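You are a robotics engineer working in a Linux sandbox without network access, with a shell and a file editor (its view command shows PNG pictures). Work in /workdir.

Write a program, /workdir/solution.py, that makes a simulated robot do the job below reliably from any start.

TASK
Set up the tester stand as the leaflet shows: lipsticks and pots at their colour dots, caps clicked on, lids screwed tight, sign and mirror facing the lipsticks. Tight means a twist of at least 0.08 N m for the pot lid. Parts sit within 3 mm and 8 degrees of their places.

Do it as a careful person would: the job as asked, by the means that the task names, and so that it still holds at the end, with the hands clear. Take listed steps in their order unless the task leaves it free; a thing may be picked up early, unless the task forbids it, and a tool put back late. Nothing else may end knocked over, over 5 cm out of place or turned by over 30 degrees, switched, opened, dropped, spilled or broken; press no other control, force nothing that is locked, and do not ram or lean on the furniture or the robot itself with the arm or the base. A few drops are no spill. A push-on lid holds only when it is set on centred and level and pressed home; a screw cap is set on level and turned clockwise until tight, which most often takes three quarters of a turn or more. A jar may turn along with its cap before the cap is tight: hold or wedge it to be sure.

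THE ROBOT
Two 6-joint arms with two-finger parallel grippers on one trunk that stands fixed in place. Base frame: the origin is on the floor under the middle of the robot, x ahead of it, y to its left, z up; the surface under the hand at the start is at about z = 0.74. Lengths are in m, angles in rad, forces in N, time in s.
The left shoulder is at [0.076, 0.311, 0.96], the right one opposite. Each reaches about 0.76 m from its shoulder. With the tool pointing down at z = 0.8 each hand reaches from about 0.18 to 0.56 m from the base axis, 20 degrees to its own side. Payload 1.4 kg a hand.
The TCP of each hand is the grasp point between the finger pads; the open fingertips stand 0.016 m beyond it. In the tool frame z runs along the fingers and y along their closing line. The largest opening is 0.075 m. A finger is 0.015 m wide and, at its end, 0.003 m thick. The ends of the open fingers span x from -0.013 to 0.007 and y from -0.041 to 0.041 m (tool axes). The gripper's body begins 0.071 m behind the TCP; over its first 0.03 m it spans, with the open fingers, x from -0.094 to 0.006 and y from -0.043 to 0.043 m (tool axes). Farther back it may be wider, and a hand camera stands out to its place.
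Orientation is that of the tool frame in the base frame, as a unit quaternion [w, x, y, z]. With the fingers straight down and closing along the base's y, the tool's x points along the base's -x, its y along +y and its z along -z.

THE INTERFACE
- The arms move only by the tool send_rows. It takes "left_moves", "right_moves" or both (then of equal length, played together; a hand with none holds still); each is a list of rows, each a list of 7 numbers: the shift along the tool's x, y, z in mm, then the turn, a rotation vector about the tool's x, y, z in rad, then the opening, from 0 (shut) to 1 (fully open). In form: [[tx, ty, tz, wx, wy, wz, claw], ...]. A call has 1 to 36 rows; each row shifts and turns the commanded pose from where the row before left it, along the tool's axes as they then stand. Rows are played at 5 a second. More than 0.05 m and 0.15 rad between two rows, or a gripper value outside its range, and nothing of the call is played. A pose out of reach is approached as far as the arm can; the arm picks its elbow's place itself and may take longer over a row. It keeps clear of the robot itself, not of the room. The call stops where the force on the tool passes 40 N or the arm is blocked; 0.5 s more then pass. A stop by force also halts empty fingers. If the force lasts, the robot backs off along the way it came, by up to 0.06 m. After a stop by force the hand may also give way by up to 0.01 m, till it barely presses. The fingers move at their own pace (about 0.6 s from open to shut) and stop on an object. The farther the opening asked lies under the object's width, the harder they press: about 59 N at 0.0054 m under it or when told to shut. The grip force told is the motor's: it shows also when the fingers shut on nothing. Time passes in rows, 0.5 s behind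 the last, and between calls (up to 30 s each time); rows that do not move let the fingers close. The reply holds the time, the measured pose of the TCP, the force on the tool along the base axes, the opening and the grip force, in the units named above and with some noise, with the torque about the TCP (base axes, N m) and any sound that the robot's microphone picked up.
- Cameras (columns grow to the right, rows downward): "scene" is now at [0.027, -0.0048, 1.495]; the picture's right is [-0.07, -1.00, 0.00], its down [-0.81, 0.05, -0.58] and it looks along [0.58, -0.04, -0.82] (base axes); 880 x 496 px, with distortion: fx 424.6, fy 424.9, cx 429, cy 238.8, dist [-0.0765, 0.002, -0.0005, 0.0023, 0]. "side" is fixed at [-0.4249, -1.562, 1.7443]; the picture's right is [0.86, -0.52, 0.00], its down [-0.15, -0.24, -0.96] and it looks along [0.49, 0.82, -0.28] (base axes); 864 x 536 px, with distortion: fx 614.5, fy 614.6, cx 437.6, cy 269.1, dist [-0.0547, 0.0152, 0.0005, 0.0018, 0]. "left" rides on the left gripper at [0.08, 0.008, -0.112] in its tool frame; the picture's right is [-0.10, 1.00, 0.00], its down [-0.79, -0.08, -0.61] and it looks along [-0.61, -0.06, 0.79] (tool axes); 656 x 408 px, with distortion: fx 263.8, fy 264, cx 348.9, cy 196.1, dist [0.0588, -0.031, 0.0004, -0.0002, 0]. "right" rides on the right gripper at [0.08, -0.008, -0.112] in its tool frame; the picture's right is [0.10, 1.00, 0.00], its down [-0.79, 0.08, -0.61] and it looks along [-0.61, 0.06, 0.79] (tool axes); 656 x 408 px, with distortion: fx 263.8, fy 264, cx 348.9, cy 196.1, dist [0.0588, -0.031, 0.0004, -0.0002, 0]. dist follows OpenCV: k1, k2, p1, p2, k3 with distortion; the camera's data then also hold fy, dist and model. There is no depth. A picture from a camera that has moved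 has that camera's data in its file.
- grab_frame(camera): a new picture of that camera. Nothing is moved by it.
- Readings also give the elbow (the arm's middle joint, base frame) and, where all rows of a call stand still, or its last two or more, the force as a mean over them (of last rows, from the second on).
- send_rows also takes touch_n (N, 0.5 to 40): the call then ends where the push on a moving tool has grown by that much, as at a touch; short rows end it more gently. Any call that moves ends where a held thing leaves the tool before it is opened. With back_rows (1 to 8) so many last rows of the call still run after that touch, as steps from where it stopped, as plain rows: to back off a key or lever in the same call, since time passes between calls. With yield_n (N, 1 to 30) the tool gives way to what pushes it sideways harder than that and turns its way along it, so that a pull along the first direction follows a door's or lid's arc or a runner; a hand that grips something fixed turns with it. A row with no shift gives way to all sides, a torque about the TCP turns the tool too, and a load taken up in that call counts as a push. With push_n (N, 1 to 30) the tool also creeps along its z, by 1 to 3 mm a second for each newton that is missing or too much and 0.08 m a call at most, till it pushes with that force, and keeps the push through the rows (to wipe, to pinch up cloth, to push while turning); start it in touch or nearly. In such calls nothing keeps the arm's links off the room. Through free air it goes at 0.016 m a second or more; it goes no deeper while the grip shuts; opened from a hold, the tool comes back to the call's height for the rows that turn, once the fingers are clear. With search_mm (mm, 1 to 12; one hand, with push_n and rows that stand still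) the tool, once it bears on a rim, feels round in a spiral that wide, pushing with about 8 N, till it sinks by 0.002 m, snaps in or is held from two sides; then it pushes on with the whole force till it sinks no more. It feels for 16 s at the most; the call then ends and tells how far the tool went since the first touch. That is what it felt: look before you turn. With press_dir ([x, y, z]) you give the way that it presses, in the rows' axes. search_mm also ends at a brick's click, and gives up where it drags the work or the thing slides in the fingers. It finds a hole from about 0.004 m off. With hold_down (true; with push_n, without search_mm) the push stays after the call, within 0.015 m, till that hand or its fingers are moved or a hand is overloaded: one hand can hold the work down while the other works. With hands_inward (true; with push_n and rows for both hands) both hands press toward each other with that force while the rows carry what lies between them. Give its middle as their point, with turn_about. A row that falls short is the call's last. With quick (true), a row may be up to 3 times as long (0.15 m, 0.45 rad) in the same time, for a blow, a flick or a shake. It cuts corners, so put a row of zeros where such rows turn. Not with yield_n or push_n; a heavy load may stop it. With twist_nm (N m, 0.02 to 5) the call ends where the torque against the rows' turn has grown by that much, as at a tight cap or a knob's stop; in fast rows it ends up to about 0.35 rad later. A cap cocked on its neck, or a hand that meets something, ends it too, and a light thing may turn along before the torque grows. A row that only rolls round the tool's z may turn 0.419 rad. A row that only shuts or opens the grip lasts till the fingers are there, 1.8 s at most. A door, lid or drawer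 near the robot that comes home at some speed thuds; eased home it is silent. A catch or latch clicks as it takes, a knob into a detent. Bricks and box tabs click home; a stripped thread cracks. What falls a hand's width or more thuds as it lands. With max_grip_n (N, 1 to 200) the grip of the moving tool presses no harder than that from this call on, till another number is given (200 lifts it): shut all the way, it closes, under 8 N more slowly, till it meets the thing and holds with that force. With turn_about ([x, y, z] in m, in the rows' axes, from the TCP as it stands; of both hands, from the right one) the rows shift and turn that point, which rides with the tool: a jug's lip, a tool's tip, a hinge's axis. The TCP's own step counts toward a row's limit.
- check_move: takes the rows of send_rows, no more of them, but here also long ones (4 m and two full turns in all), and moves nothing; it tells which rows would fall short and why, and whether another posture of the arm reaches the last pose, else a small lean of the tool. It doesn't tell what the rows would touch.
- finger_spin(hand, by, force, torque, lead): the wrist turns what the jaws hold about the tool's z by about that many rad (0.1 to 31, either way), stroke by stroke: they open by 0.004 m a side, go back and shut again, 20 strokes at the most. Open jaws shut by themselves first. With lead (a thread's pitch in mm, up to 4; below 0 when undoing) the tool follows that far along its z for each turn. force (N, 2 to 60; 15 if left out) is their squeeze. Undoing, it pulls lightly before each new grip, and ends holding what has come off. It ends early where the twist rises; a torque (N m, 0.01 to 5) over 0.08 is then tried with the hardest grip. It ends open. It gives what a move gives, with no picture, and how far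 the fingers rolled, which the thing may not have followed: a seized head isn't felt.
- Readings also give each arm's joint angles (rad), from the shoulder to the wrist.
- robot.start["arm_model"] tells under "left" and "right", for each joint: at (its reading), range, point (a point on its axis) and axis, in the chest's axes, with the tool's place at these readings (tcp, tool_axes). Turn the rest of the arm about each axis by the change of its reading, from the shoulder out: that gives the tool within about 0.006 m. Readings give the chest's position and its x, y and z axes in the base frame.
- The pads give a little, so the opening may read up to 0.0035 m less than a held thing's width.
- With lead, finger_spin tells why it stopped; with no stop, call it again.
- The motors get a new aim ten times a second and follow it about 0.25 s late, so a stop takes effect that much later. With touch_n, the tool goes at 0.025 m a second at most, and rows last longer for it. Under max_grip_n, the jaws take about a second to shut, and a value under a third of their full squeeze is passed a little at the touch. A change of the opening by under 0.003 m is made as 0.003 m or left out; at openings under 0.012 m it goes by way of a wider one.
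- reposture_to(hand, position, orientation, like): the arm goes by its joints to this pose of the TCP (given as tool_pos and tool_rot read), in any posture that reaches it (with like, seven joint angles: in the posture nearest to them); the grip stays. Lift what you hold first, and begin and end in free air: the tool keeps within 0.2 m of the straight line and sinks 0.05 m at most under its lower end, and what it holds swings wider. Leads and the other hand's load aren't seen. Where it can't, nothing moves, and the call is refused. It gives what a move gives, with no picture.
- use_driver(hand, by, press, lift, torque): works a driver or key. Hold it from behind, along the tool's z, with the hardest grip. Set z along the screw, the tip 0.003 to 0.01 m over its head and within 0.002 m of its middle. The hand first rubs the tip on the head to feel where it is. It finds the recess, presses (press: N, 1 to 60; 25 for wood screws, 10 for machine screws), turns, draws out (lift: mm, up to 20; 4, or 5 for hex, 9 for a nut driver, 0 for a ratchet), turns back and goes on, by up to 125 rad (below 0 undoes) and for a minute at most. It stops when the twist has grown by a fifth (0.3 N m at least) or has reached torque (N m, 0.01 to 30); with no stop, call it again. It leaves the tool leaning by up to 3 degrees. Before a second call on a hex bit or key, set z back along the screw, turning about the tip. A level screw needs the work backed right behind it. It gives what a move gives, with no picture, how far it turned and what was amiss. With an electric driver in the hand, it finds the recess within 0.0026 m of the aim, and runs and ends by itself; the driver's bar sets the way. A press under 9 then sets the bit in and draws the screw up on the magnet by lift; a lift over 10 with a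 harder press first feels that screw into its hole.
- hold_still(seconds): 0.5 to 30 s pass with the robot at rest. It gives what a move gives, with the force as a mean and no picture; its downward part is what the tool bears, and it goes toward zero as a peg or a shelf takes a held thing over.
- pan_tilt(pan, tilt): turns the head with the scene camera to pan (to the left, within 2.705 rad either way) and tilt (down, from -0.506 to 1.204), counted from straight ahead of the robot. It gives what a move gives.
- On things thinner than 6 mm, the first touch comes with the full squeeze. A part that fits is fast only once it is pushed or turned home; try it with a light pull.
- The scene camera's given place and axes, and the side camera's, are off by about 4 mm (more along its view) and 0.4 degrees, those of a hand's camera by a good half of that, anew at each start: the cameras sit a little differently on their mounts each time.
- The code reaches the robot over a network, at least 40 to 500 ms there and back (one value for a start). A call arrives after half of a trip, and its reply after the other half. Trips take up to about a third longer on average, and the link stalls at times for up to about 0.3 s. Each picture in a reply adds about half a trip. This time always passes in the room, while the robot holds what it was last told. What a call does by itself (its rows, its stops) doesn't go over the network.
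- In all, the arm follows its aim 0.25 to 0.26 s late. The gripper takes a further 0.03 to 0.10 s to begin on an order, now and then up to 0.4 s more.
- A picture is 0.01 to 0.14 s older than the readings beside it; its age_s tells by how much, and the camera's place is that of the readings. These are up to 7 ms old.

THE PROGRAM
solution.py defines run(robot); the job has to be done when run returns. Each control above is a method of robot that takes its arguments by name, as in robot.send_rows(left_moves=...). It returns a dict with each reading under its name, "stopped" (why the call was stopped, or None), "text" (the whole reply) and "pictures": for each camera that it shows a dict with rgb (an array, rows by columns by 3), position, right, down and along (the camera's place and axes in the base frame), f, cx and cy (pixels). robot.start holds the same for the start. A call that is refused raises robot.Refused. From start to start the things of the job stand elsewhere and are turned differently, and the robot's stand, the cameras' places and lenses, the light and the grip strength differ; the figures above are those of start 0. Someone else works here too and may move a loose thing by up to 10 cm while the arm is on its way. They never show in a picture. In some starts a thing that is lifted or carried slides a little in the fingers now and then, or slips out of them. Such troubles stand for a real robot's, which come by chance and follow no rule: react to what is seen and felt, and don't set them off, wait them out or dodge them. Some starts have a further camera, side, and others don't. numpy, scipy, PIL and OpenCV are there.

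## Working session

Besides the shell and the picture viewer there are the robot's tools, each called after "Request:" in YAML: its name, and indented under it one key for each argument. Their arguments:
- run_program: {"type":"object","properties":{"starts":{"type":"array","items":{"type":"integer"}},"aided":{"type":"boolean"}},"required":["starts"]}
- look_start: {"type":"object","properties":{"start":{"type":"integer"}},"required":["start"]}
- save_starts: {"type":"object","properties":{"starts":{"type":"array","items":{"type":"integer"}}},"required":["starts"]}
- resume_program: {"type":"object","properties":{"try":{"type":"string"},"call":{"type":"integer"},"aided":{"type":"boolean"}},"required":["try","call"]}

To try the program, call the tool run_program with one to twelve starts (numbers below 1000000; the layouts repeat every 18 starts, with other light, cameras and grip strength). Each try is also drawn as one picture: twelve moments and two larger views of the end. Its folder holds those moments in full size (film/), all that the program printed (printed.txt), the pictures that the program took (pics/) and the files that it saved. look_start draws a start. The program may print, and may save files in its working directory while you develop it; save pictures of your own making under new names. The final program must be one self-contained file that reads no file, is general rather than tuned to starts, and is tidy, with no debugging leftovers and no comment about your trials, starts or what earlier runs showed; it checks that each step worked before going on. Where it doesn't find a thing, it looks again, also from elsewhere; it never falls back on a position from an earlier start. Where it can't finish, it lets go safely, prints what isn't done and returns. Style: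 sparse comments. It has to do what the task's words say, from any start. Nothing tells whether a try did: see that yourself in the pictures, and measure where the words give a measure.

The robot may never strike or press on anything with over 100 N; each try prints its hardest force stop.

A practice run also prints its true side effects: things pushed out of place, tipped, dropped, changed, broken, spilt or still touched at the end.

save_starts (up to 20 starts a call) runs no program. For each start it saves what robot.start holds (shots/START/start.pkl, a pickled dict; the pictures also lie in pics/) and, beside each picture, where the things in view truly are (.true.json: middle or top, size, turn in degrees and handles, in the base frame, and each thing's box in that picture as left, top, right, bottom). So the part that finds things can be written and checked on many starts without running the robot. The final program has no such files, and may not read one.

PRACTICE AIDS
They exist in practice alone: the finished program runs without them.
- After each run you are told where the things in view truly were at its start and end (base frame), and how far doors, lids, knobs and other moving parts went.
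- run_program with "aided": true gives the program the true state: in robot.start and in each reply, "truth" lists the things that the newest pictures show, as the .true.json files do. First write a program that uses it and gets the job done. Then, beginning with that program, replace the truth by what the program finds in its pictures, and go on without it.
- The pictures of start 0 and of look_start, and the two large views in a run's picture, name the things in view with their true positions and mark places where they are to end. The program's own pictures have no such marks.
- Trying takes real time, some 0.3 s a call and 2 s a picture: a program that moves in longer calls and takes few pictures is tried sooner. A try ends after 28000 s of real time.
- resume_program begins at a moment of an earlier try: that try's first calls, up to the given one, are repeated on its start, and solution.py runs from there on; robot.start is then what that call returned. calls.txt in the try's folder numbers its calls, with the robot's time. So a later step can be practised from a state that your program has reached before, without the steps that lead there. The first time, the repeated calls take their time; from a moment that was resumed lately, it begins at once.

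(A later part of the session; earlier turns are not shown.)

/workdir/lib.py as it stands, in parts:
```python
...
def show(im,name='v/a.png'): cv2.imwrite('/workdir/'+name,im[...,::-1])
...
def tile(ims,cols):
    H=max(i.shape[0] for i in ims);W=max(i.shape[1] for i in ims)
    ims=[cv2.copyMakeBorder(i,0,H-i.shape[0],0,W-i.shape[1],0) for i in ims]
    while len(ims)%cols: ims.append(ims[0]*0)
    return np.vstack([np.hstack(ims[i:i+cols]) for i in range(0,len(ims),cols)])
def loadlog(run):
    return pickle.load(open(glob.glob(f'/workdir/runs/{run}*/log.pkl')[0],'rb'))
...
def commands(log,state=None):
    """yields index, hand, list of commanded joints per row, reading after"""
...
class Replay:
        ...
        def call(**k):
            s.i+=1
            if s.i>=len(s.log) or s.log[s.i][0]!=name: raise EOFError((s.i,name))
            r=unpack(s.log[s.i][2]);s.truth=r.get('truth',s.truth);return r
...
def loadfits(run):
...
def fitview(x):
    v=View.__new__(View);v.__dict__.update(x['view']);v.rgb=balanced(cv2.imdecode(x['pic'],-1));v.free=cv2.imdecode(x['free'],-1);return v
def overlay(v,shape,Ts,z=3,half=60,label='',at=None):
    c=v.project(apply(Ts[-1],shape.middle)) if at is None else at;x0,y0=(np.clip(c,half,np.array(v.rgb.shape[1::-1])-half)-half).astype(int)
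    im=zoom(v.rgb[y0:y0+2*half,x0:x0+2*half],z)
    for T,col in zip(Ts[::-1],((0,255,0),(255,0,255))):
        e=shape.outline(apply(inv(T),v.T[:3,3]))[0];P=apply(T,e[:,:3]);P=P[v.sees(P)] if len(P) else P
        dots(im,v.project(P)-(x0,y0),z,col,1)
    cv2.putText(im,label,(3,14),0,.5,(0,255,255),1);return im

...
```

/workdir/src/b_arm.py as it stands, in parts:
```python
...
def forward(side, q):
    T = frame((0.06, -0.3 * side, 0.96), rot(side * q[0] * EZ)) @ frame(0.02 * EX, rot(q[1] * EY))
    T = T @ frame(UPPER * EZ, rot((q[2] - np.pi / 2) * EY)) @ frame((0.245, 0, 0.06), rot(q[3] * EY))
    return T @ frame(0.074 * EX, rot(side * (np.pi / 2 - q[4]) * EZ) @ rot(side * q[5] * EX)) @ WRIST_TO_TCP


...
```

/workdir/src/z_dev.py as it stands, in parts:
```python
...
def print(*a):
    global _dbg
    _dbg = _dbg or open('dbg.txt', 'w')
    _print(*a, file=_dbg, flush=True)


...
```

```bash
cd /workdir; cat lib.py sm.py dg.py pv.py ov.py ed.py; ls runs/038_start0 | head -50; df -h /workdir | tail -1
```

```text
import glob,pickle,time,sys,os,json
for _f in sorted(glob.glob('/workdir/src/[a-y]_*.py')): exec(compile(open(_f).read(),_f,'exec'))
np.set_printoptions(precision=4,suppress=True,linewidth=170)
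def show(im,name='v/a.png'): cv2.imwrite('/workdir/'+name,im[...,::-1])
def start(s): return pickle.load(open(f'/workdir/shots/{s}/start.pkl','rb'))
class FakeStart:
    def __init__(s,st): s.start=st
def dots(im,uv,z,col=(0,255,0),r=1):
    for u in uv.reshape(-1,2): cv2.circle(im,tuple(int(a) for a in ((u+.5)*z-.5).round()),r,col,-1)
def zoom(im,z): return cv2.resize(im,None,fx=z,fy=z,interpolation=cv2.INTER_CUBIC)
def tile(ims,cols):
    H=max(i.shape[0] for i in ims);W=max(i.shape[1] for i in ims)
    ims=[cv2.copyMakeBorder(i,0,H-i.shape[0],0,W-i.shape[1],0) for i in ims]
    while len(ims)%cols: ims.append(ims[0]*0)
    return np.vstack([np.hstack(ims[i:i+cols]) for i in range(0,len(ims),cols)])
def loadlog(run):
    return pickle.load(open(glob.glob(f'/workdir/runs/{run}*/log.pkl')[0],'rb'))
def unpack(r):
    r=dict(r);r['pictures']={c:{**p,'rgb':cv2.imdecode(p['rgb'],-1)} for c,p in r['pictures'].items()};return r
def commands(log,state=None):
    """yields index, hand, list of commanded joints per row, reading after"""
    cmd={};arms={h:Arm(FakeStart(log[0][2]),h) for h in ('left','right')}
    if state: cmd={h:forward(arms[h].side,v['command']) for h,v in pickle.load(open(state,'rb'))['arms'].items()}
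    for i,(name,k,r) in enumerate(log):
        if name=='reposture_to':
            cmd[k['hand']]=frame(k['position'],Rotation.from_quat(np.roll(k['orientation'],-1)).as_matrix());arms[k['hand']].read(r)
        if name=='send_rows':
            h='left' if 'left_moves' in k else 'right';a=arms[h];qs=[backward(a.side,cmd[h])];q0=a.q
            for row in k[h+'_moves']:
                cmd[h]=cmd[h]@twist(np.array(row[:6])*[1e-3,1e-3,1e-3,1,1,1]);qs.append(backward(a.side,cmd[h]))
            a.read(r);yield i,h,np.array(qs),q0,a.q,r
def loadviews(s=None):
    out=[]
    for d in pickle.load(open('/workdir/views.pkl','rb')):
        if s is not None and d['s']!=s: continue
        w=View.__new__(View);w.__dict__.update(d);w.rgb=cv2.imdecode(d['png'],-1);w.free=cv2.imdecode(d['free'],-1);del w.png;out.append(w)
    return out
def things(s): return json.load(open(f'/workdir/shots/{s}/pics/000_scene.true.json'))['things']
def truepose(t,h=None):
    h=h or t['size'][2];R=rot(np.radians(t['yaw'])*EZ)@rot(np.radians(t['tilt'])*EY)
    return frame(np.array(t['centre'])-R[:,2]*h/2,R)
def sceneview(s):
    """scene view with its pose corrected on the true boxes"""
    v=View(start(s)['pictures']['scene']);P=[];U=[]
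    for t in things(s):
        if 'box' in t and t['tilt']==0 and t['name'] in('tester lipstick','cream pot','swab cup','tester mirror','tester sign','tester stand'):
            C=np.array(list(itertools.product((-.5,.5),repeat=3)))*t['size']@rot(np.radians(t['yaw'])*EZ).T+t['centre'];P.append(C);b=t['box'];U.append([(b[0]+b[2])/2,(b[1]+b[3])/2])
    P=np.array(P);T0=v.T.copy()
    def res(x):
        v.T=T0@twist(x);u=v.project(P);return np.r_[((u.min(1)+u.max(1))/2-U).ravel(),x/([.012]*3+[.014]*3)]
    x,_=gauss_newton(res,np.zeros(6),3);res(x);return v
def loadsurvey(s):
    d=pickle.load(open(glob.glob(f'/workdir/runs/0[01][09]_start{s}/survey.pkl')[0],'rb'));out=[]
    for x in d['views']:
        w=View.__new__(View);w.__dict__.update(x);w.rgb=cv2.imdecode(x['png'],-1);w.free=cv2.imdecode(x['free'],-1);del w.png;out.append(w)
    d['views']=out
    try: X=pickle.load(open('/workdir/recal.pkl','rb'))
    except OSError: return d
    for h,vs in (('left',out[1:7]),('right',out[7:])):
        a=Arm(FakeStart(_st0()),h);a.tune(X[s,h])
        for v in vs: v.tool=a.model(v.q,v.drag);v.T=v.tool@a.mount
    return d
@functools.cache
def _st0(): return {k:v for k,v in start(0).items() if k!='pictures'}
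class Replay:
    """serves a recorded log again; calls must come in the same order"""
    class Refused(Exception): pass
    def __init__(s,log): s.log=log;s.i=0;s.start=unpack(log[0][2]);s.truth=None
    def __getattr__(s,name):
        def call(**k):
            s.i+=1
            if s.i>=len(s.log) or s.log[s.i][0]!=name: raise EOFError((s.i,name))
            r=unpack(s.log[s.i][2]);s.truth=r.get('truth',s.truth);return r
        return call
def handviews(log):
    """hand views of a log with joints and drag"""
    arms={h:Arm(FakeStart(log[0][2]),h) for h in ('left','right')};st={}
    for i,h,qs,q0,q1,r in commands(log): st[i]=(h,qs[-1],r)
    for i,(name,k,r) in enumerate(log):
        if i in st: a=arms[st[i][0]];a.read(r);a.command=st[i][1]
        if name=='grab_frame' and k['camera'] in arms:
            a=arms[k['camera']];a.robot=type('R',(),{'grab_frame':lambda s,camera,r=r:unpack(r)})();yield i,a
def loadfits(run):
    d=glob.glob(f'/workdir/runs/{run}*')[0];log=pickle.load(open(d+'/log.pkl','rb'));out=[]
    with open(d+'/fits.pkl','rb') as f:
        while True:
            try: x=pickle.load(f)
            except EOFError: break
            i=x['call']
            while not(log[i][0]=='grab_frame'): i-=1
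            x['pic']=list(log[i][2]['pictures'].values())[0]['rgb'];x['shape']=[k for k in KINDS if k.name==x['name']][0].shape;out.append(x)
    return out
def fitview(x):
    v=View.__new__(View);v.__dict__.update(x['view']);v.rgb=balanced(cv2.imdecode(x['pic'],-1));v.free=cv2.imdecode(x['free'],-1);return v
def overlay(v,shape,Ts,z=3,half=60,label='',at=None):
    c=v.project(apply(Ts[-1],shape.middle)) if at is None else at;x0,y0=(np.clip(c,half,np.array(v.rgb.shape[1::-1])-half)-half).astype(int)
    im=zoom(v.rgb[y0:y0+2*half,x0:x0+2*half],z)
    for T,col in zip(Ts[::-1],((0,255,0),(255,0,255))):
        e=shape.outline(apply(inv(T),v.T[:3,3]))[0];P=apply(T,e[:,:3]);P=P[v.sees(P)] if len(P) else P
        dots(im,v.project(P)-(x0,y0),z,col,1)
    cv2.putText(im,label,(3,14),0,.5,(0,255,255),1);return im

def stateof(run):
    l=open(glob.glob(f'/workdir/runs/{run}*/dbg.txt')[0]).readline().split()
    return l[1] if l[0]=='LOADED' else None
import sys,glob,re,itertools
keys=('SETBACK','RETRY','NO CHOICE','STOPPED','SHORT','SLID','REFUSED','Traceback','Error','Not done','set up','Had to','cpu','While','SOUND','NOTE')
for d in sorted(x for a in sys.argv[1:] for x in glob.glob(f'/workdir/runs/{a}*')):
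    out=[]
    for l in open(d+'/dbg.txt'):
        l=l.strip()
        if l.startswith('====='):
            w=l.split();out.append(w[1][:3]+w[-2])
        elif any(k in l for k in keys) and 'heard: snap' not in l:
            l=re.sub(r'SETBACK (the )?','!',l).replace('is not where it was','gone').replace(' call ','@')
            if l.startswith('SHORT'): l='SHORT' if 'SHORT' not in ''.join(out[-3:]) else ''
            if l.startswith('SLID'): l='SLID%d'%round(float(l.split()[1])*1e3)
            if l: out.append('['+l[:80]+']')
        elif l.startswith('seated'):
            m=re.match(r'seated .* (-?[\d.]+) \[ *(\S+) +(\S+) +(\S+) *\] \[',l)
            if m and (float(m[1])<.18 or abs(float(m[4]))>4.5): out.append(f'<{m[1]},{m[4]}>')
    out=[k+(f'x{n}' if n>1 else '') for k,g in itertools.groupby(out) for n in [len(list(g))]]
    print(d.split('/')[-1],' '.join(out if len(out)<75 else out[:65]+['...']+out[-6:]));print()
import sys,glob,re
d=glob.glob(f'/workdir/runs/{sys.argv[1]}*')[0];a,b=int(sys.argv[2]),int(sys.argv[3]);n=0
for l in open(d+'/dbg.txt'):
    m=re.match(r'=====.* call (\d+)',l)
    if m: n=int(m[1])
    if a<=n<=b and not l.startswith(('STATE','stand 0','SHORT')+tuple(sys.argv[4:])): print(re.sub(r'(\d\.\d{3})\d+',r'\1',re.sub(' +',' ',l.rstrip()))[:150])
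from lib import *
log=loadlog(sys.argv[1]);ims=[]
for a in sys.argv[2:]:
    lo,hi=(map(int,a.split('-')) if '-' in a else (int(a),int(a)))
    for i in range(lo,min(hi+1,len(log))):
        if log[i][0]=='grab_frame':
            im=cv2.imdecode(list(log[i][2]['pictures'].values())[0]['rgb'],-1);cv2.putText(im,str(i),(5,20),0,.7,(0,255,255),2);ims.append(im)
show(tile(ims,2 if len(ims)<5 else 3))
from lib import *
F=loadfits(sys.argv[1]);a,b=int(sys.argv[2]),int(sys.argv[3]);half=int(sys.argv[4]) if len(sys.argv)>4 else 64
show(tile([overlay(fitview(x),x['shape'],[x['T']],160/half,half,f"{x['call']} {x['who']}") for x in F if a<=x['call']<=b][:20],5))
def sub(f,*pairs):
    s=open('/workdir/src/'+f).read()
    for a,b in zip(pairs[::2],pairs[1::2]):
        assert s.count(a)==1,(f,a,s.count(a))
        s=s.replace(a,b)
    open('/workdir/src/'+f,'w').write(s)
def cut(f,a,b,new):
    s=open('/workdir/src/'+f).read()
    i=s.index(a);j=s.index(b,i) if b else len(s)
    open('/workdir/src/'+f,'w').write(s[:i]+new+s[j:])
c0082.state
c0149.state
c0434.state
c0469.state
c0490.state
c0508.state
c0528.state
c0546.state
c0564.state
c0582.state
c0687.state
c0700.state
c0809.state
c0839.state
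c1010.state
c1043.state
c1080.state
c1102.state
c1122.state
c1140.state
c1160.state
c1178.state
c1196.state
c1214.state
calls.txt
dbg.txt
film
film.png
fits.pkl
log.pkl
pics
printed.txt
solution.py
views.pkl
/dev/vda        252G  5.4G   76G   7% /
```

```bash
cd /workdir; python sm.py 038; sed -n 1,5p runs/038_start7/calls.txt | cut -c1-200
```

```text
038_start0 blu82 yel103 gre124 lid149 lid244 [SLID13] lid338 lid355 swa434 [SLID19] swa451 [!swab cup gone@457] swa469 [!swab cup gone@477] swa490 [!swab cup gone@495] swa508 [!swab cup gone@515] swa528 [!swab cup gone@533] swa546 [!swab cup gone@551] swa564 [!swab cup gone@569] bro582 pur604 pin625 ora645 red666 cap700 cap726 cap744 [SLID12] cap765 cap791 [!cap gone@797] cap809 [!grip missed the cap@826] cap839 cap860 [SLID16] cap877 cap903 cap920 cap941 cap967 [SLID19] cap984 mir1010 sig1043 swa1080 [!swab cup gone@1089] swa1102 [!swab cup gone@1109] swa1122 [!swab cup gone@1127] swa1140 [!swab cup gone@1147] swa1160 [!swab cup gone@1165] swa1178 [!swab cup gone@1183] swa1196 [!swab cup gone@1201] [Not done: swab cup not in place] [cpu 139 calls 1217]

038_start1 blu82 yel103 [!yellow pot gone@109] yel121 gre142 [RETRY]x2 lid173 lid242 lid312 lid333 swa401 bro422 pur445 pin466 ora487 [!orange lipstick gone@493] ora505 [!orange lipstick gone@511] ora523 [!orange lipstick gone@529] ora541 [!orange lipstick gone@549] ora562 [!orange lipstick gone@569] ora582 [!orange lipstick gone@587] ora600 [!orange lipstick gone@607] ora620 [!orange lipstick gone@627] ora640 [!orange lipstick gone@645] ora658 [!orange lipstick gone@663] cap676 cap693 cap715 cap741 cap758 cap776 cap793 cap819 cap843 [RETRY] mir875 [RETRY] sig925 [RETRY] [REFUSED send_rows row 1 steps farther than a row can; nothing moved] [Had to stop: row 1 steps farther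 than a row can; nothing moved] [REFUSED send_rows row 1 steps farther than a row can; nothing moved] [While clearing the hands: row 1 steps farther than a row can; nothing moved] [Not done: red lipstick not in place; orange lipstick not in place; cap not in pl] [cpu 148 calls 958]

038_start2 blu82 yel103 gre124 lid145 lid212 lid283 swa356 bro376 pur399 pin420 ora441 red462 [RETRY]x3 cap511 [RETRY] cap544 cap565 [!cap gone@571] cap583 [!cap gone@589] cap601 cap622 cap652 cap669 cap690 cap716 cap734 cap755 cap782 [!cap gone@794] cap807 [!cap gone@814] cap827 [!cap gone@834] cap847 [!cap gone@854] cap867 [!cap gone@874] cap887 [!cap gone@894] cap907 cap928 [SHORT] [RETRY]x3 [SHORT] [RETRY] [!in fit: the cap does not snap on] [RETRY] [SHORT] [RETRY]x3 [!in fit: the cap does not snap on] [SHORT] [RETRY]x3 [SHORT] [RETRY] [!in fit: the cap does not snap on] [!cap does not snap on@1190] mir1190 sig1227 [SOUND 1230 heard: thud, thud] cap1273 [!cap is out of reach@1275] cap1288 [!cap gone@1291] [NO CHOICE ['cap']] ... cap1416 [!cap gone@1423] cap1436 [!cap gone@1440] [Not done: cap not in place] [cpu 215 calls 1456]

038_start4 blu82 yel103 [RETRY]x2 gre138 lid159 lid227 lid295 lid312 swa381 bro401 pur424 pin445 ora466 red487 cap521 cap542 cap563 [SLID4] cap589 cap606 cap624 cap650 [!cap gone@662] cap675 cap692 [SLID6] cap718 cap739 cap765 cap788 [!cap is out of reach@790] [NO CHOICE ['cap']]x2 mir828 sig865 [NO CHOICE ['cap']]x2 [Not done: cap not in place] [cpu 185 calls 941]

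038_start6 blu82 yel103 gre128 lid149 lid222 [SLID4] lid309 lid326 swa399 bro423 pur447 pin467 ora488 red509 cap543 cap569 cap590 cap609 cap636 cap654 cap672 cap698 cap715 cap741 cap762 cap784 mir810 sig848 [The tester stand is set up.] [cpu 84 calls 889]

038_start7 blu82 yel103 gre124 lid144 lid234 lid304 lid328 swa398 bro419 [RETRY]x6 [!in fit: the brown lipstick does not go in] [RETRY]x6 [!in fit: the brown lipstick does not go in] [RETRY]x6 [!in fit: the brown lipstick does not go in] [!brown lipstick does not go in@538] bro564 pur589 pin611 ora632 red653 cap687 cap713 [!cap gone@721] cap734 cap750 cap774 cap800 cap818 [!cap gone@826] cap839 cap855 [SHORT] [!arm was stopped on its way: the arm fell short@859] cap871 [!cap gone@876] cap889 [!cap gone@894] cap907 cap924 cap950 cap968 [SHORT] [REFUSED reposture_to it found no way there; nothing moved] [!arm was stopped on its way: the arm fell short@973] cap985 [!grip missed the cap@1000] cap1013 [SLID10] cap1034 cap1060 cap1078 [SHORT] [RETRY]x3 [SHORT] [RETRY] [!in fit: the cap does not snap on] [RETRY] [SHORT] [RETRY] mir1229 sig1266 <0.07,0.4> [The tester stand is set up.] [cpu 152 calls 1307]

1 0.9 s reposture_to
2 4.0 s send_rows
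3 4.9 s reposture_to
4 7.8 s send_rows
5 9.0 s pan_tilt
```

```bash
cd /workdir; python dg.py 038_start0 700 900 "    14" "    27" "    36" "    43" "    10" "    16" "    20" | head -120
```

```text
===== cap left call 700 1229.2
spot cap 0.64 0.64 [1. 0. 0.]
take cap 0.54 True lean 15.0 skew 0.0 0.034 0.028
sharpen 0.61 [-1. 1. 0.]
sharpen 0.61 [0. 0. 0.]
miss [ 0.4 0. 1.6 0.4 -1.2 -0.7]
width 0.018 13.8
hold 0.53 [-1. 0. 0.3 0. 0. -0. ]
SOUND 722 heard: snap
seated cap 0.32 [0. 0. 0.] [ 0.001 -0. ]
===== cap left call 726 1262.7
spot cap 0.42 0.42 [-2. -2. 0.]
take cap 1.64 False lean -90.0 skew 0.0 0.034 0.028
sharpen 0.51 [0. 2. 0.]
sharpen 0.51 [0. 0. 0.]
miss [ -1.8 -2. 0.2 -0.9 0.6 -57.5]
width 0.018 12.7
hold 0.21 [-1. 0. -0. 0. -0. -0.]
down [-0. 1. 0.5 -5.4 -4.6 7.4]
===== cap left call 744 1306.1
spot cap 0.36 0.36 [-2. 6. 0.]
take cap 2.9 False lean -45.0 skew 0.0 0.034 0.028
sharpen 0.29 [ 2. -4. 0.]
sharpen 0.39 [-2. -3. 0.]
miss [ -1.8 -1.7 2.6 -44.7 5.2 -35.8]
sharpen 0.28 [0. 0. 0.]
sharpen 0.37 [0. 1. 0.]
miss [-1.3 3. 1.4 31.4 -6.4 45.7]
width 0.018 13.6
hold 0.36 [-2.8 -0. 2.8 -0. 0. -0. ]
SLID 0.012 -0.002 0.436 0.219 0.148 0.362
down [ 0.5 0.7 -1.1 6.8 -4.5 1.4]
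===== cap left call 765 1333.3
spot cap 0.47 0.41 [2. 0. 0.]
take cap 0.03 True lean 0.0 skew 0.0 0.034 0.028
sharpen 0.46 [-3. -1. 0.]
sharpen 0.55 [1. 0. 0.]
miss [-1.3 -0.6 -0.4 1.3 -2.2 -8. ]
width 0.019 11.1
hold 0.43 [ 0. -0. -0. -0. -0. -0.]
SOUND 787 heard: snap
seated cap 0.5 [0. 0. 2.] [0.001 0.001]
===== cap left call 791 1365.8
spot cap 0.59 0.6 [-1. 0. 0.]
take cap 2.23 False lean -90.0 skew 0.0 0.034 0.035
sharpen 0.05 [-6. -7. 0.]
SETBACK the cap is not where it was call 797
found sign 0.58 [0.655 0.188 0.796 ] [0. 0. 1.]
found cap 0.79 [0.604 0.295 0.756] [0.2 0.98 0. ]
found cap 0.65 [0.602 0.223 0.756] [-0.15 0.99 0. ]
found cap 0.57 [0.577 0.109 0.756] [-0.62 -0.78 0. ]
===== cap left call 809 1424.7
spot cap 0.52 0.63 [1. 1. 0.]
take cap 1.1 True lean -10.0 skew 0.0 0.034 0.028
sharpen 0.45 [ 1. -1. 0.]
sharpen 0.38 [1. 3. 0.]
miss [ 5. 0.3 -1.7 -3.2 2.5 -4.1]
sharpen 0.48 [ 0. -4. 0.]
sharpen 0.44 [-1. -3. 0.]
miss [-5.2 -0.9 0.6 3. 5.2 -0.9]
width 0.0 21.4
SETBACK the grip missed the cap call 826
found sign 0.52 [0.656 0.187 0.796 ] [0. 0. 1.]
found cap 0.75 [0.605 0.295 0.756] [0.2 0.98 0. ]
found cap 0.69 [0.603 0.223 0.756] [-0.2 0.98 0. ]
found cap 0.6 [0.58 0.11 0.756] [-0.58 -0.81 0. ]
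===== cap left call 839 1484.5
spot cap 0.56 0.6 [0. 0. 0.]
take cap 1.84 False lean -100.0 skew 0.0 0.034 0.028
sharpen 0.46 [ 0. -1. 0.]
sharpen 0.34 [0. 1. 0.]
miss [ 2.7 -1.1 1.4 -2.2 -3.9 0.4]
sharpen 0.43 [ 0. -1. 0.]
sharpen 0.38 [1. 0. 0.]
miss [ 3.5 -0.1 1.8 -8.7 -6.5 47.3]
width 0.018 13.0
hold 0.14 [ 1. -0. 0.2 -0. 0. -0. ]
down [ 1. 0.5 1.2 -5.1 1.6 3.3]
===== cap left call 860 1518.9
spot cap 0.38 0.4 [2. 2. 0.]
take cap 2.92 False lean -45.0 skew 0.0 0.034 0.028
sharpen 0.27 [-2. 0. 0.]
sharpen 0.32 [ 1. -2. 0.]
miss [-0.6 0.7 1.9 32.4 4.6 38.7]
width 0.018 14.4
hold 0.22 [-0. 0. -0. 0. -0. 0.]
SLID 0.016 -0.002 0.344 0.169 0.017 0.332
down [-0.9 0.1 -3.6 2.2 5.5 1. ]
===== cap left call 877 1544.0
spot cap 0.5 0.51 [ 3. -1. 0.]
take cap 0.02 True lean 0.0 skew 0.0 0.034 0.028
sharpen 0.5 [0. 1. 0.]
sharpen 0.54 [0. 0. 0.]
miss [ 0.1 0.7 0.2 1.5 -1. 3.8]
width 0.019 14.9
hold 0.44 [-0. -0. 0. -0. 0. -0.]
SOUND 899 heard: snap
seated cap 0.51 [0. 0. 0.] [0.001 0. ]
```

```bash
cd /workdir; python ov.py 038_start0 744 860 56
```

```text
(no output)
```

View /workdir/v/a.png

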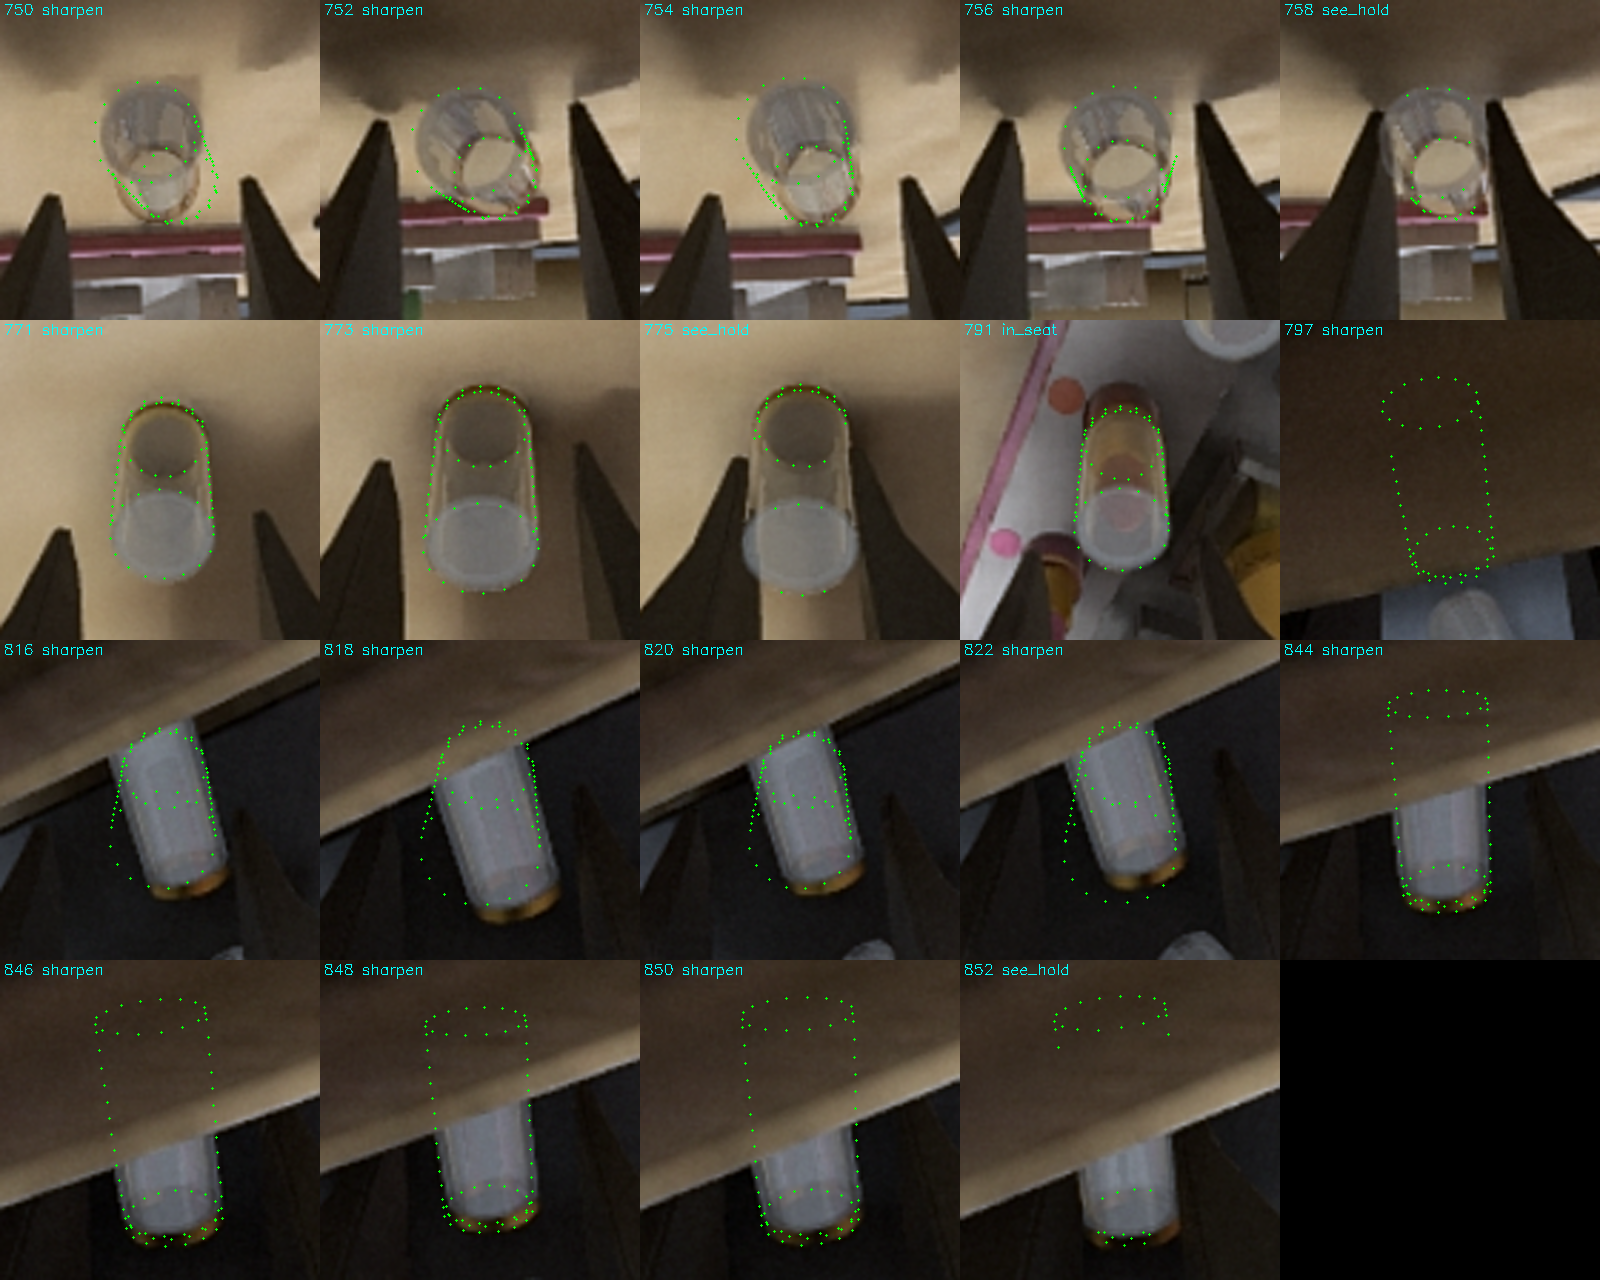

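```bash
cd /workdir; cat > fl.py <<'E'
from lib import *
# fl.py RUN call... : the last fit before each call
F=loadfits(sys.argv[1]);ims=[]
for a in sys.argv[2:]:
    x=[x for x in F if x['call']<=int(a)][-1]
    ims.append(overlay(fitview(x),x['shape'],[x['T']],1.5,90,f"{x['call']} {x['who']}"))
show(tile(ims,5))
E
python dg.py 038_start2 565 583 "    " ; python dg.py 038_start2 755 830 "    " "found sign"; python dg.py 038_start4 624 790 "    " "found sign" "miss" "hold" | grep -v "^width 0.018"; python fl.py 038_start2 571 589 794 814 834; cp v/a.png v/b.png;  python fl.py 038_start7 721 826 876 894 1000; python -c "
import cv2,numpy as np
cv2.imwrite('v/a.png',np.vstack([cv2.imread('v/b.png'),cv2.imread('v/a.png')]))"
```

```text
===== cap left call 565 975.1
spot cap 0.42 0.48 [-3. 2. 0.]
take cap 2.87 False lean -45.0 skew 0.0 0.034 0.028
sharpen 0.18 [-1. 2. 0.]
SETBACK the cap is not where it was call 571
found sign 0.44 [0.661 0.197 0.796 ] [0. 0. 1.]
found cap 0.8 [0.559 0.124 0.756] [ 0.5 -0.87 0. ]
found cap 0.69 [0.574 0.288 0.756] [-0.39 0.92 0. ]
found cap 0.67 [0.601 0.097 0.756] [-0.84 -0.54 0. ]
found cap 0.65 [0.347 0.2 0.75 ] [-0.15 0.99 0. ]
===== cap left call 583 1023.6
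spot cap 0.45 0.46 [0. 2. 0.]
take cap 2.86 False lean -45.0 skew 0.0 0.034 0.028
sharpen 0.18 [-1. 1. 0.]
SETBACK the cap is not where it was call 589
found sign 0.45 [0.664 0.198 0.796 ] [0. 0. 1.]
found cap 0.68 [0.574 0.287 0.756] [-0.41 0.91 0. ]
found cap 0.65 [0.559 0.123 0.756] [ 0.54 -0.84 0. ]
found cap 0.58 [0.346 0.2 0.75 ] [-0.15 0.99 0. ]
found cap 0.56 [0.603 0.097 0.756] [-0.81 -0.58 0. ]
===== cap left call 755 1327.5
spot cap 0.46 0.46 [1. 1. 0.]
take cap 0.16 True lean 0.0 skew 0.0 0.034 0.028
sharpen 0.35 [-2. -1. 0.]
sharpen 0.42 [0. 0. 0.]
miss [ 1.5 -1.8 -0. 5. 7.3 2.8]
width 0.019 15.8
hold 0.27 [-1. 0. 0. 0. 0. -0.]
SOUND 778 heard: snap
seated cap 0.21 [0. 0. 0.] [ 0.004 -0. ]
===== cap left call 782 1361.8
spot cap 0.65 0.65 [-3. -2. 0.]
take cap 2.8 False lean -45.0 skew 0.0 0.034 0.028
sharpen 0.42 [-3. 0. 0.]
sharpen 0.4 [-1. -3. 0.]
miss [ 2.8 0.4 -1.5 69.5 -3.1 65.9]
sharpen 0.44 [3. 2. 0.]
sharpen 0.0 [0. 0. 0.]
SETBACK the cap is not where it was call 794
found cap 0.53 [0.603 0.096 0.756] [-0.81 -0.58 0. ]
===== cap left call 807 1404.1
spot cap 0.65 0.65 [-2. 0. 0.]
take cap 2.81 False lean -45.0 skew 0.0 0.034 0.028
sharpen 0.48 [-3. -1. 0.]
sharpen 0.0 [0. 0. 0.]
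SETBACK the cap is not where it was call 814
found cap 0.67 [0.601 0.096 0.756] [-0.84 -0.54 0. ]
===== cap left call 827 1451.1
spot cap 0.63 0.61 [ 0. -1. 0.]
take cap 2.8 False lean -45.0 skew 0.0 0.034 0.028
sharpen 0.42 [-4. 0. 0.]
sharpen 0.0 [0. 0. 0.]
SETBACK the cap is not where it was call 834
found cap 0.55 [0.601 0.097 0.756] [-0.87 -0.5 0. ]
===== cap left call 624 1102.6
spot cap 0.5 0.5 [4. 0. 0.]
take cap 0.02 True lean 0.0 skew 0.0 0.034 0.028
sharpen 0.46 [-1. 0. 0.]
sharpen 0.52 [0. 0. 0.]
SOUND 646 heard: snap
seated cap 0.33 [ 0. 0. -1.] [ 0.001 -0. ]
===== cap left call 650 1137.1
spot cap 0.35 0.72 [-1. 1. 0.]
take cap 2.71 False lean 135.0 skew 0.2 0.061 0.021
sharpen 0.51 [ 3. -1. 0.]
sharpen 0.23 [3. 8. 0.]
sharpen 0.54 [-3. -8. 0.]
sharpen 0.2 [-2. -5. 0.]
SETBACK the cap is not where it was call 662
found cap 0.81 [0.624 0.29 0.756] [0.68 0.73 0. ]
found cap 0.67 [0.574 0.161 0.756] [-0.98 -0.22 0. ]
found cap 0.62 [0.618 0.228 0.756] [-0.98 0.2 0. ]
===== cap left call 675 1207.5
spot cap 0.7 0.47 [ 1. -2. 0.]
take cap 2.62 False lean -45.0 skew 0.0 0.034 0.028
sharpen 0.53 [0. 1. 0.]
sharpen 0.5 [ 2. -1. 0.]
down [-0.8 -0.7 -0.7 -6.6 -0. 2.1]
===== cap left call 692 1241.1
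spot cap 0.5 0.5 [4. 1. 0.]
take cap 0.02 True lean 0.0 skew 0.0 0.034 0.028
sharpen 0.52 [-2. 0. 0.]
sharpen 0.62 [0. 0. 0.]
SLID 0.006 0.003 0.434 0.314 0.287 0.368
SOUND 714 heard: snap
seated cap 0.34 [0. 0. 0.] [0.001 0.001]
===== cap left call 718 1275.2
spot cap 0.64 0.64 [-1. 1. 0.]
take cap 2.7 False lean -45.0 skew 0.0 0.034 0.028
sharpen 0.52 [2. 0. 0.]
sharpen 0.48 [-3. -1. 0.]
sharpen 0.52 [7. 1. 0.]
sharpen 0.52 [-1. 1. 0.]
down [-1.1 -0.2 -1.9 -8.6 5.8 -2. ]
===== cap left call 739 1310.1
spot cap 0.51 0.52 [4. 0. 0.]
take cap 0.14 True lean 0.0 skew 0.0 0.034 0.028
sharpen 0.47 [-1. 0. 0.]
sharpen 0.58 [0. 0. 0.]
width 0.019 14.5
SOUND 761 heard: snap
seated cap 0.31 [0. 0. 1.] [-0.001 -0.001]
===== cap left call 765 1345.3
spot cap 0.62 0.77 [-1. -1. 0.]
take cap 2.78 False lean -45.0 skew 0.0 0.034 0.028
sharpen 0.56 [3. 3. 0.]
sharpen 0.49 [4. 6. 0.]
sharpen 0.54 [4. 2. 0.]
sharpen 0.36 [-2. 0. 0.]
down [-2.2 -0. -2.1 -1.4 14.3 2.1]
===== cap left call 788 1391.5
spot cap 0.3 0.64 [1. 1. 0.]
SETBACK the cap is out of reach call 790
found cap 0.49 [0.316 0.249 0.761] [ 0. 0. -1.]
NO CHOICE ['cap']
found cap 0.59 [0.317 0.249 0.761] [ 0. 0. -1.]
NO CHOICE ['cap']
found cap 0.63 [0.316 0.25 0.761] [ 0. 0. -1.]
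```

View /workdir/v/a.png

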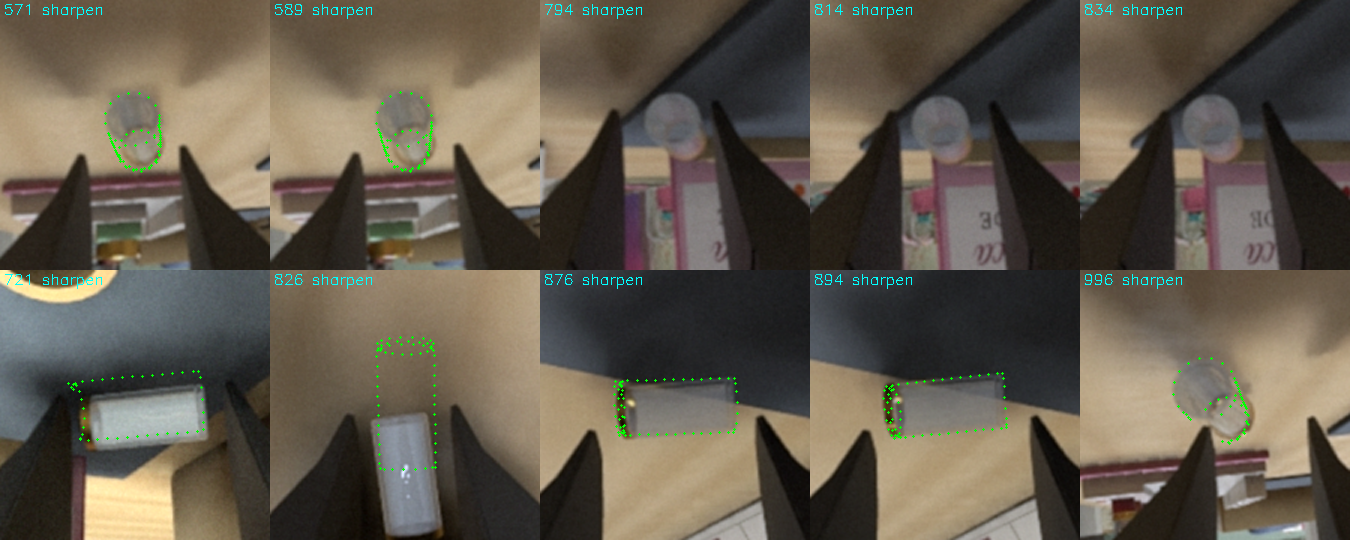

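```bash
cd /workdir; cat > t.py <<'E'
from lib import *
for run in ('038_start2','038_start7'):
    log=loadlog(run);n=0
    for i,h,qs,q0,q1,r in commands(log):
        if 'out of reach' in r['text']:
            n+=1
            if n in (1,2,3,4,7,10):
                T=forward(-1,q1);C=forward(-1,qs[-1])
                print(run,i,T[:3,3].round(3),'x',T[:3,0].round(2),'z',T[:3,2].round(2),'cmd',C[:3,3].round(3),q1.round(2),np.round(r['left_elbow'],3))
                if n==1: print([l for l in r['text'].split('\n') if 'out of reach' in l])
E
python t.py; python dg.py 038_start7 419 419 | head -32;  python dg.py 038_start7 564 564 | head -22
```

```text
038_start2 950 [ 0.264 -0.184  0.832] x [ 1.   -0.03  0.02] z [ 0.02 -0.09 -1.  ] cmd [ 0.246 -0.157  0.783] [ 1.25  0.97  0.99  1.09  1.56 -1.92] [0.136 0.074 1.109]
["left hand out of reach, approached as far as the arm can: row 2 (row 2: the arm would meet the robot's body; short by 0.006 m and 0.017 rad)"]
038_start2 952 [ 0.264 -0.183  0.832] x [ 1.   -0.03  0.02] z [ 0.01 -0.08 -1.  ] cmd [ 0.237 -0.145  0.764] [ 1.24  0.97  0.99  1.09  1.56 -1.92] [0.136 0.075 1.109]
038_start2 954 [ 0.264 -0.183  0.832] x [ 1.   -0.03  0.02] z [ 0.01 -0.08 -1.  ] cmd [ 0.231 -0.136  0.751] [ 1.25  0.97  0.99  1.09  1.56 -1.92] [0.136 0.075 1.109]
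038_start2 956 [ 0.264 -0.183  0.832] x [ 1.   -0.03  0.02] z [ 0.02 -0.09 -1.  ] cmd [ 0.224 -0.127  0.739] [ 1.25  0.97  1.    1.09  1.56 -1.92] [0.136 0.075 1.11 ]
038_start2 972 [ 0.264 -0.182  0.832] x [ 1.   -0.02  0.01] z [ 0.01 -0.08 -1.  ] cmd [ 0.238 -0.144  0.764] [ 1.24  0.98  0.98  1.1   1.56 -1.92] [0.137 0.074 1.108]
038_start2 978 [ 0.264 -0.182  0.832] x [ 1.   -0.02  0.01] z [ 0.01 -0.08 -1.  ] cmd [ 0.218 -0.118  0.728] [ 1.25  0.97  0.98  1.1   1.56 -1.92] [0.136 0.074 1.108]
038_start7 858 [0.259 0.314 0.853] x [0.22 0.8  0.55] z [ 0.18  0.52 -0.83] cmd [0.254 0.315 0.837] [ 0.6   0.04  2.58  0.69  2.13 -1.2 ] [0.086 0.282 1.224]
["left hand out of reach, approached as far as the arm can: row 3 (row 3: the arm would meet the robot's body; short by 0.008 m and 0.0 rad)"]
038_start7 973 [0.216 0.323 0.934] x [-0.9   0.42  0.06] z [ 0.22  0.57 -0.79] cmd [0.242 0.309 0.929] [ 0.52 -0.25  2.38  1.13  2.22  0.1 ] [0.02  0.323 1.216]
===== brown lipstick left call 419 765.7
spot brown lipstick 0.53 0.53 [0. 0. 0.]
take brown lipstick 0.9 True lean 0.0 skew 0.0 0.033 0.023
sharpen 0.51 [0.774 0.084 0.083]
sharpen 0.51 [-0.496 0.378 0.331]
miss [-0.1 0.4 -0.4 0.3 2.7 1.5]
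width 0.017 17.5
hold 0.4 [ 0.3 0. -0.1 0. 2.8 0. ]
hold 0.44 [-0.2 -0. -0.1 -0. 0.6 0. ]
 touch [ 2.3 -3.1 -0.3] [-109. -50. 1.] [-1.2 1.5 3.7] 0.017
 shoved [ 1.8 -3.1 -0.6] [-109. -51. 5.] [-0.1 -1.2 5.9] 0.017
RETRY
hold 0.41 [-0.1 0. 0.1 0.1 -2.1 -0. ]
 touch [ 0.5 -4. -0.6] [-109. -52. -0.] [-0.2 0.7 4.3] 0.017
 shoved [-0.3 -4.3 -1. ] [-108. -52. -3.] [ 0.1 -1.4 7. ] 0.017
RETRY
hold 0.45 [ 0.2 0. -0.1 0. 2.5 -0. ]
 touch [ 1.1 -6.6 -0.2] [-109. -53. -6.] [-0.5 -1.1 4.4] 0.017
 shoved [ 1.1 -6.5 -0.6] [-109. -54. -6.] [ 0.2 -1.1 6.4] 0.017
RETRY
hold 0.42 [-0.2 -0. 0.2 -0.2 -3. 0. ]
 touch [ 0.9 -2.9 -0.5] [-116. -55. -0.] [-0.7 -0.1 3. ] 0.017
 shoved [ 0.4 -3. -1.1] [-115. -55. -1.] [-1.7 2.5 5.4] 0.017
RETRY
hold 0.38 [-0. 0. 0.1 0.2 -1.2 -0. ]
 touch [ 1.3 -4.7 -0.2] [-110. -52. -3.] [-0.2 0.8 4.3] 0.017
 shoved [ 1.1 -4.7 -0.6] [-110. -52. -3.] [-2. 2.1 5.7] 0.017
RETRY
hold 0.41 [-0. -0. -0.1 -0.1 0.8 0. ]
 touch [ 0.2 -3.3 -0.8] [-111. -53. -6.] [-0.8 0.3 2.8] 0.017
 shoved [ 0.3 -3. -1.2] [-110. -53. -5.] [-0.9 1. 5.8] 0.017
RETRY
===== brown lipstick left call 564 1033.7
spot brown lipstick 0.55 0.55 [-1. 0. 0.]
take brown lipstick 0.93 True lean 0.0 skew 0.0 0.033 0.023
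sharpen 0.48 [1.481 0.747 0.162]
sharpen 0.53 [-0.946 -0.014 0.140]
miss [ 2.6 -1.5 0.6 0.3 0.6 -5.3]
sharpen 0.5 [ 0.423 -0.162 0.308]
sharpen 0.53 [-0.709 -0.249 -0.077]
miss [ 1.2 -2.5 1.3 4.3 -0.1 -1.3]
width 0.017 17.8
hold 0.41 [ 0.2 0.1 -0.2 0.2 4.7 -0. ]
hold 0.4 [-0.4 0. 0.2 0.3 -2.9 -0. ]
 touch [-4.6 -3.3 0.1] [-90. 181. -7.] [-1.3 -0.3 0.2] 0.017
 shoved [-1.5 -0.4 -8.2] [-80. 165. -7.] [-1.7 3.3 1.1] 0.017
 end [ 0.1 -1.4 -14.1] [-7. 4. -2.] [-1.8 4.2 0.8] 0.017
seated brown lipstick 0.46 [ 0.1 -0.3 0.6] [0. 0.001]Traceback (most recent call last):
  File "/workdir/t.py", line 4, in <module>
    for i,h,qs,q0,q1,r in commands(log):
                          ~~~~~~~~^^^^^
  File "/workdir/lib.py", line 31, in commands
    a.read(r);yield i,h,np.array(qs),q0,a.q,r
                        ~~~~~~~~^^^^
ValueError: setting an array element with a sequence. The requested array has an inhomogeneous shape after 1 dimensions. The detected shape was (27,) + inhomogeneous part.
```

```bash
cd /workdir; python ov.py 038_start7 425 446 70
```

```text
(no output)
```

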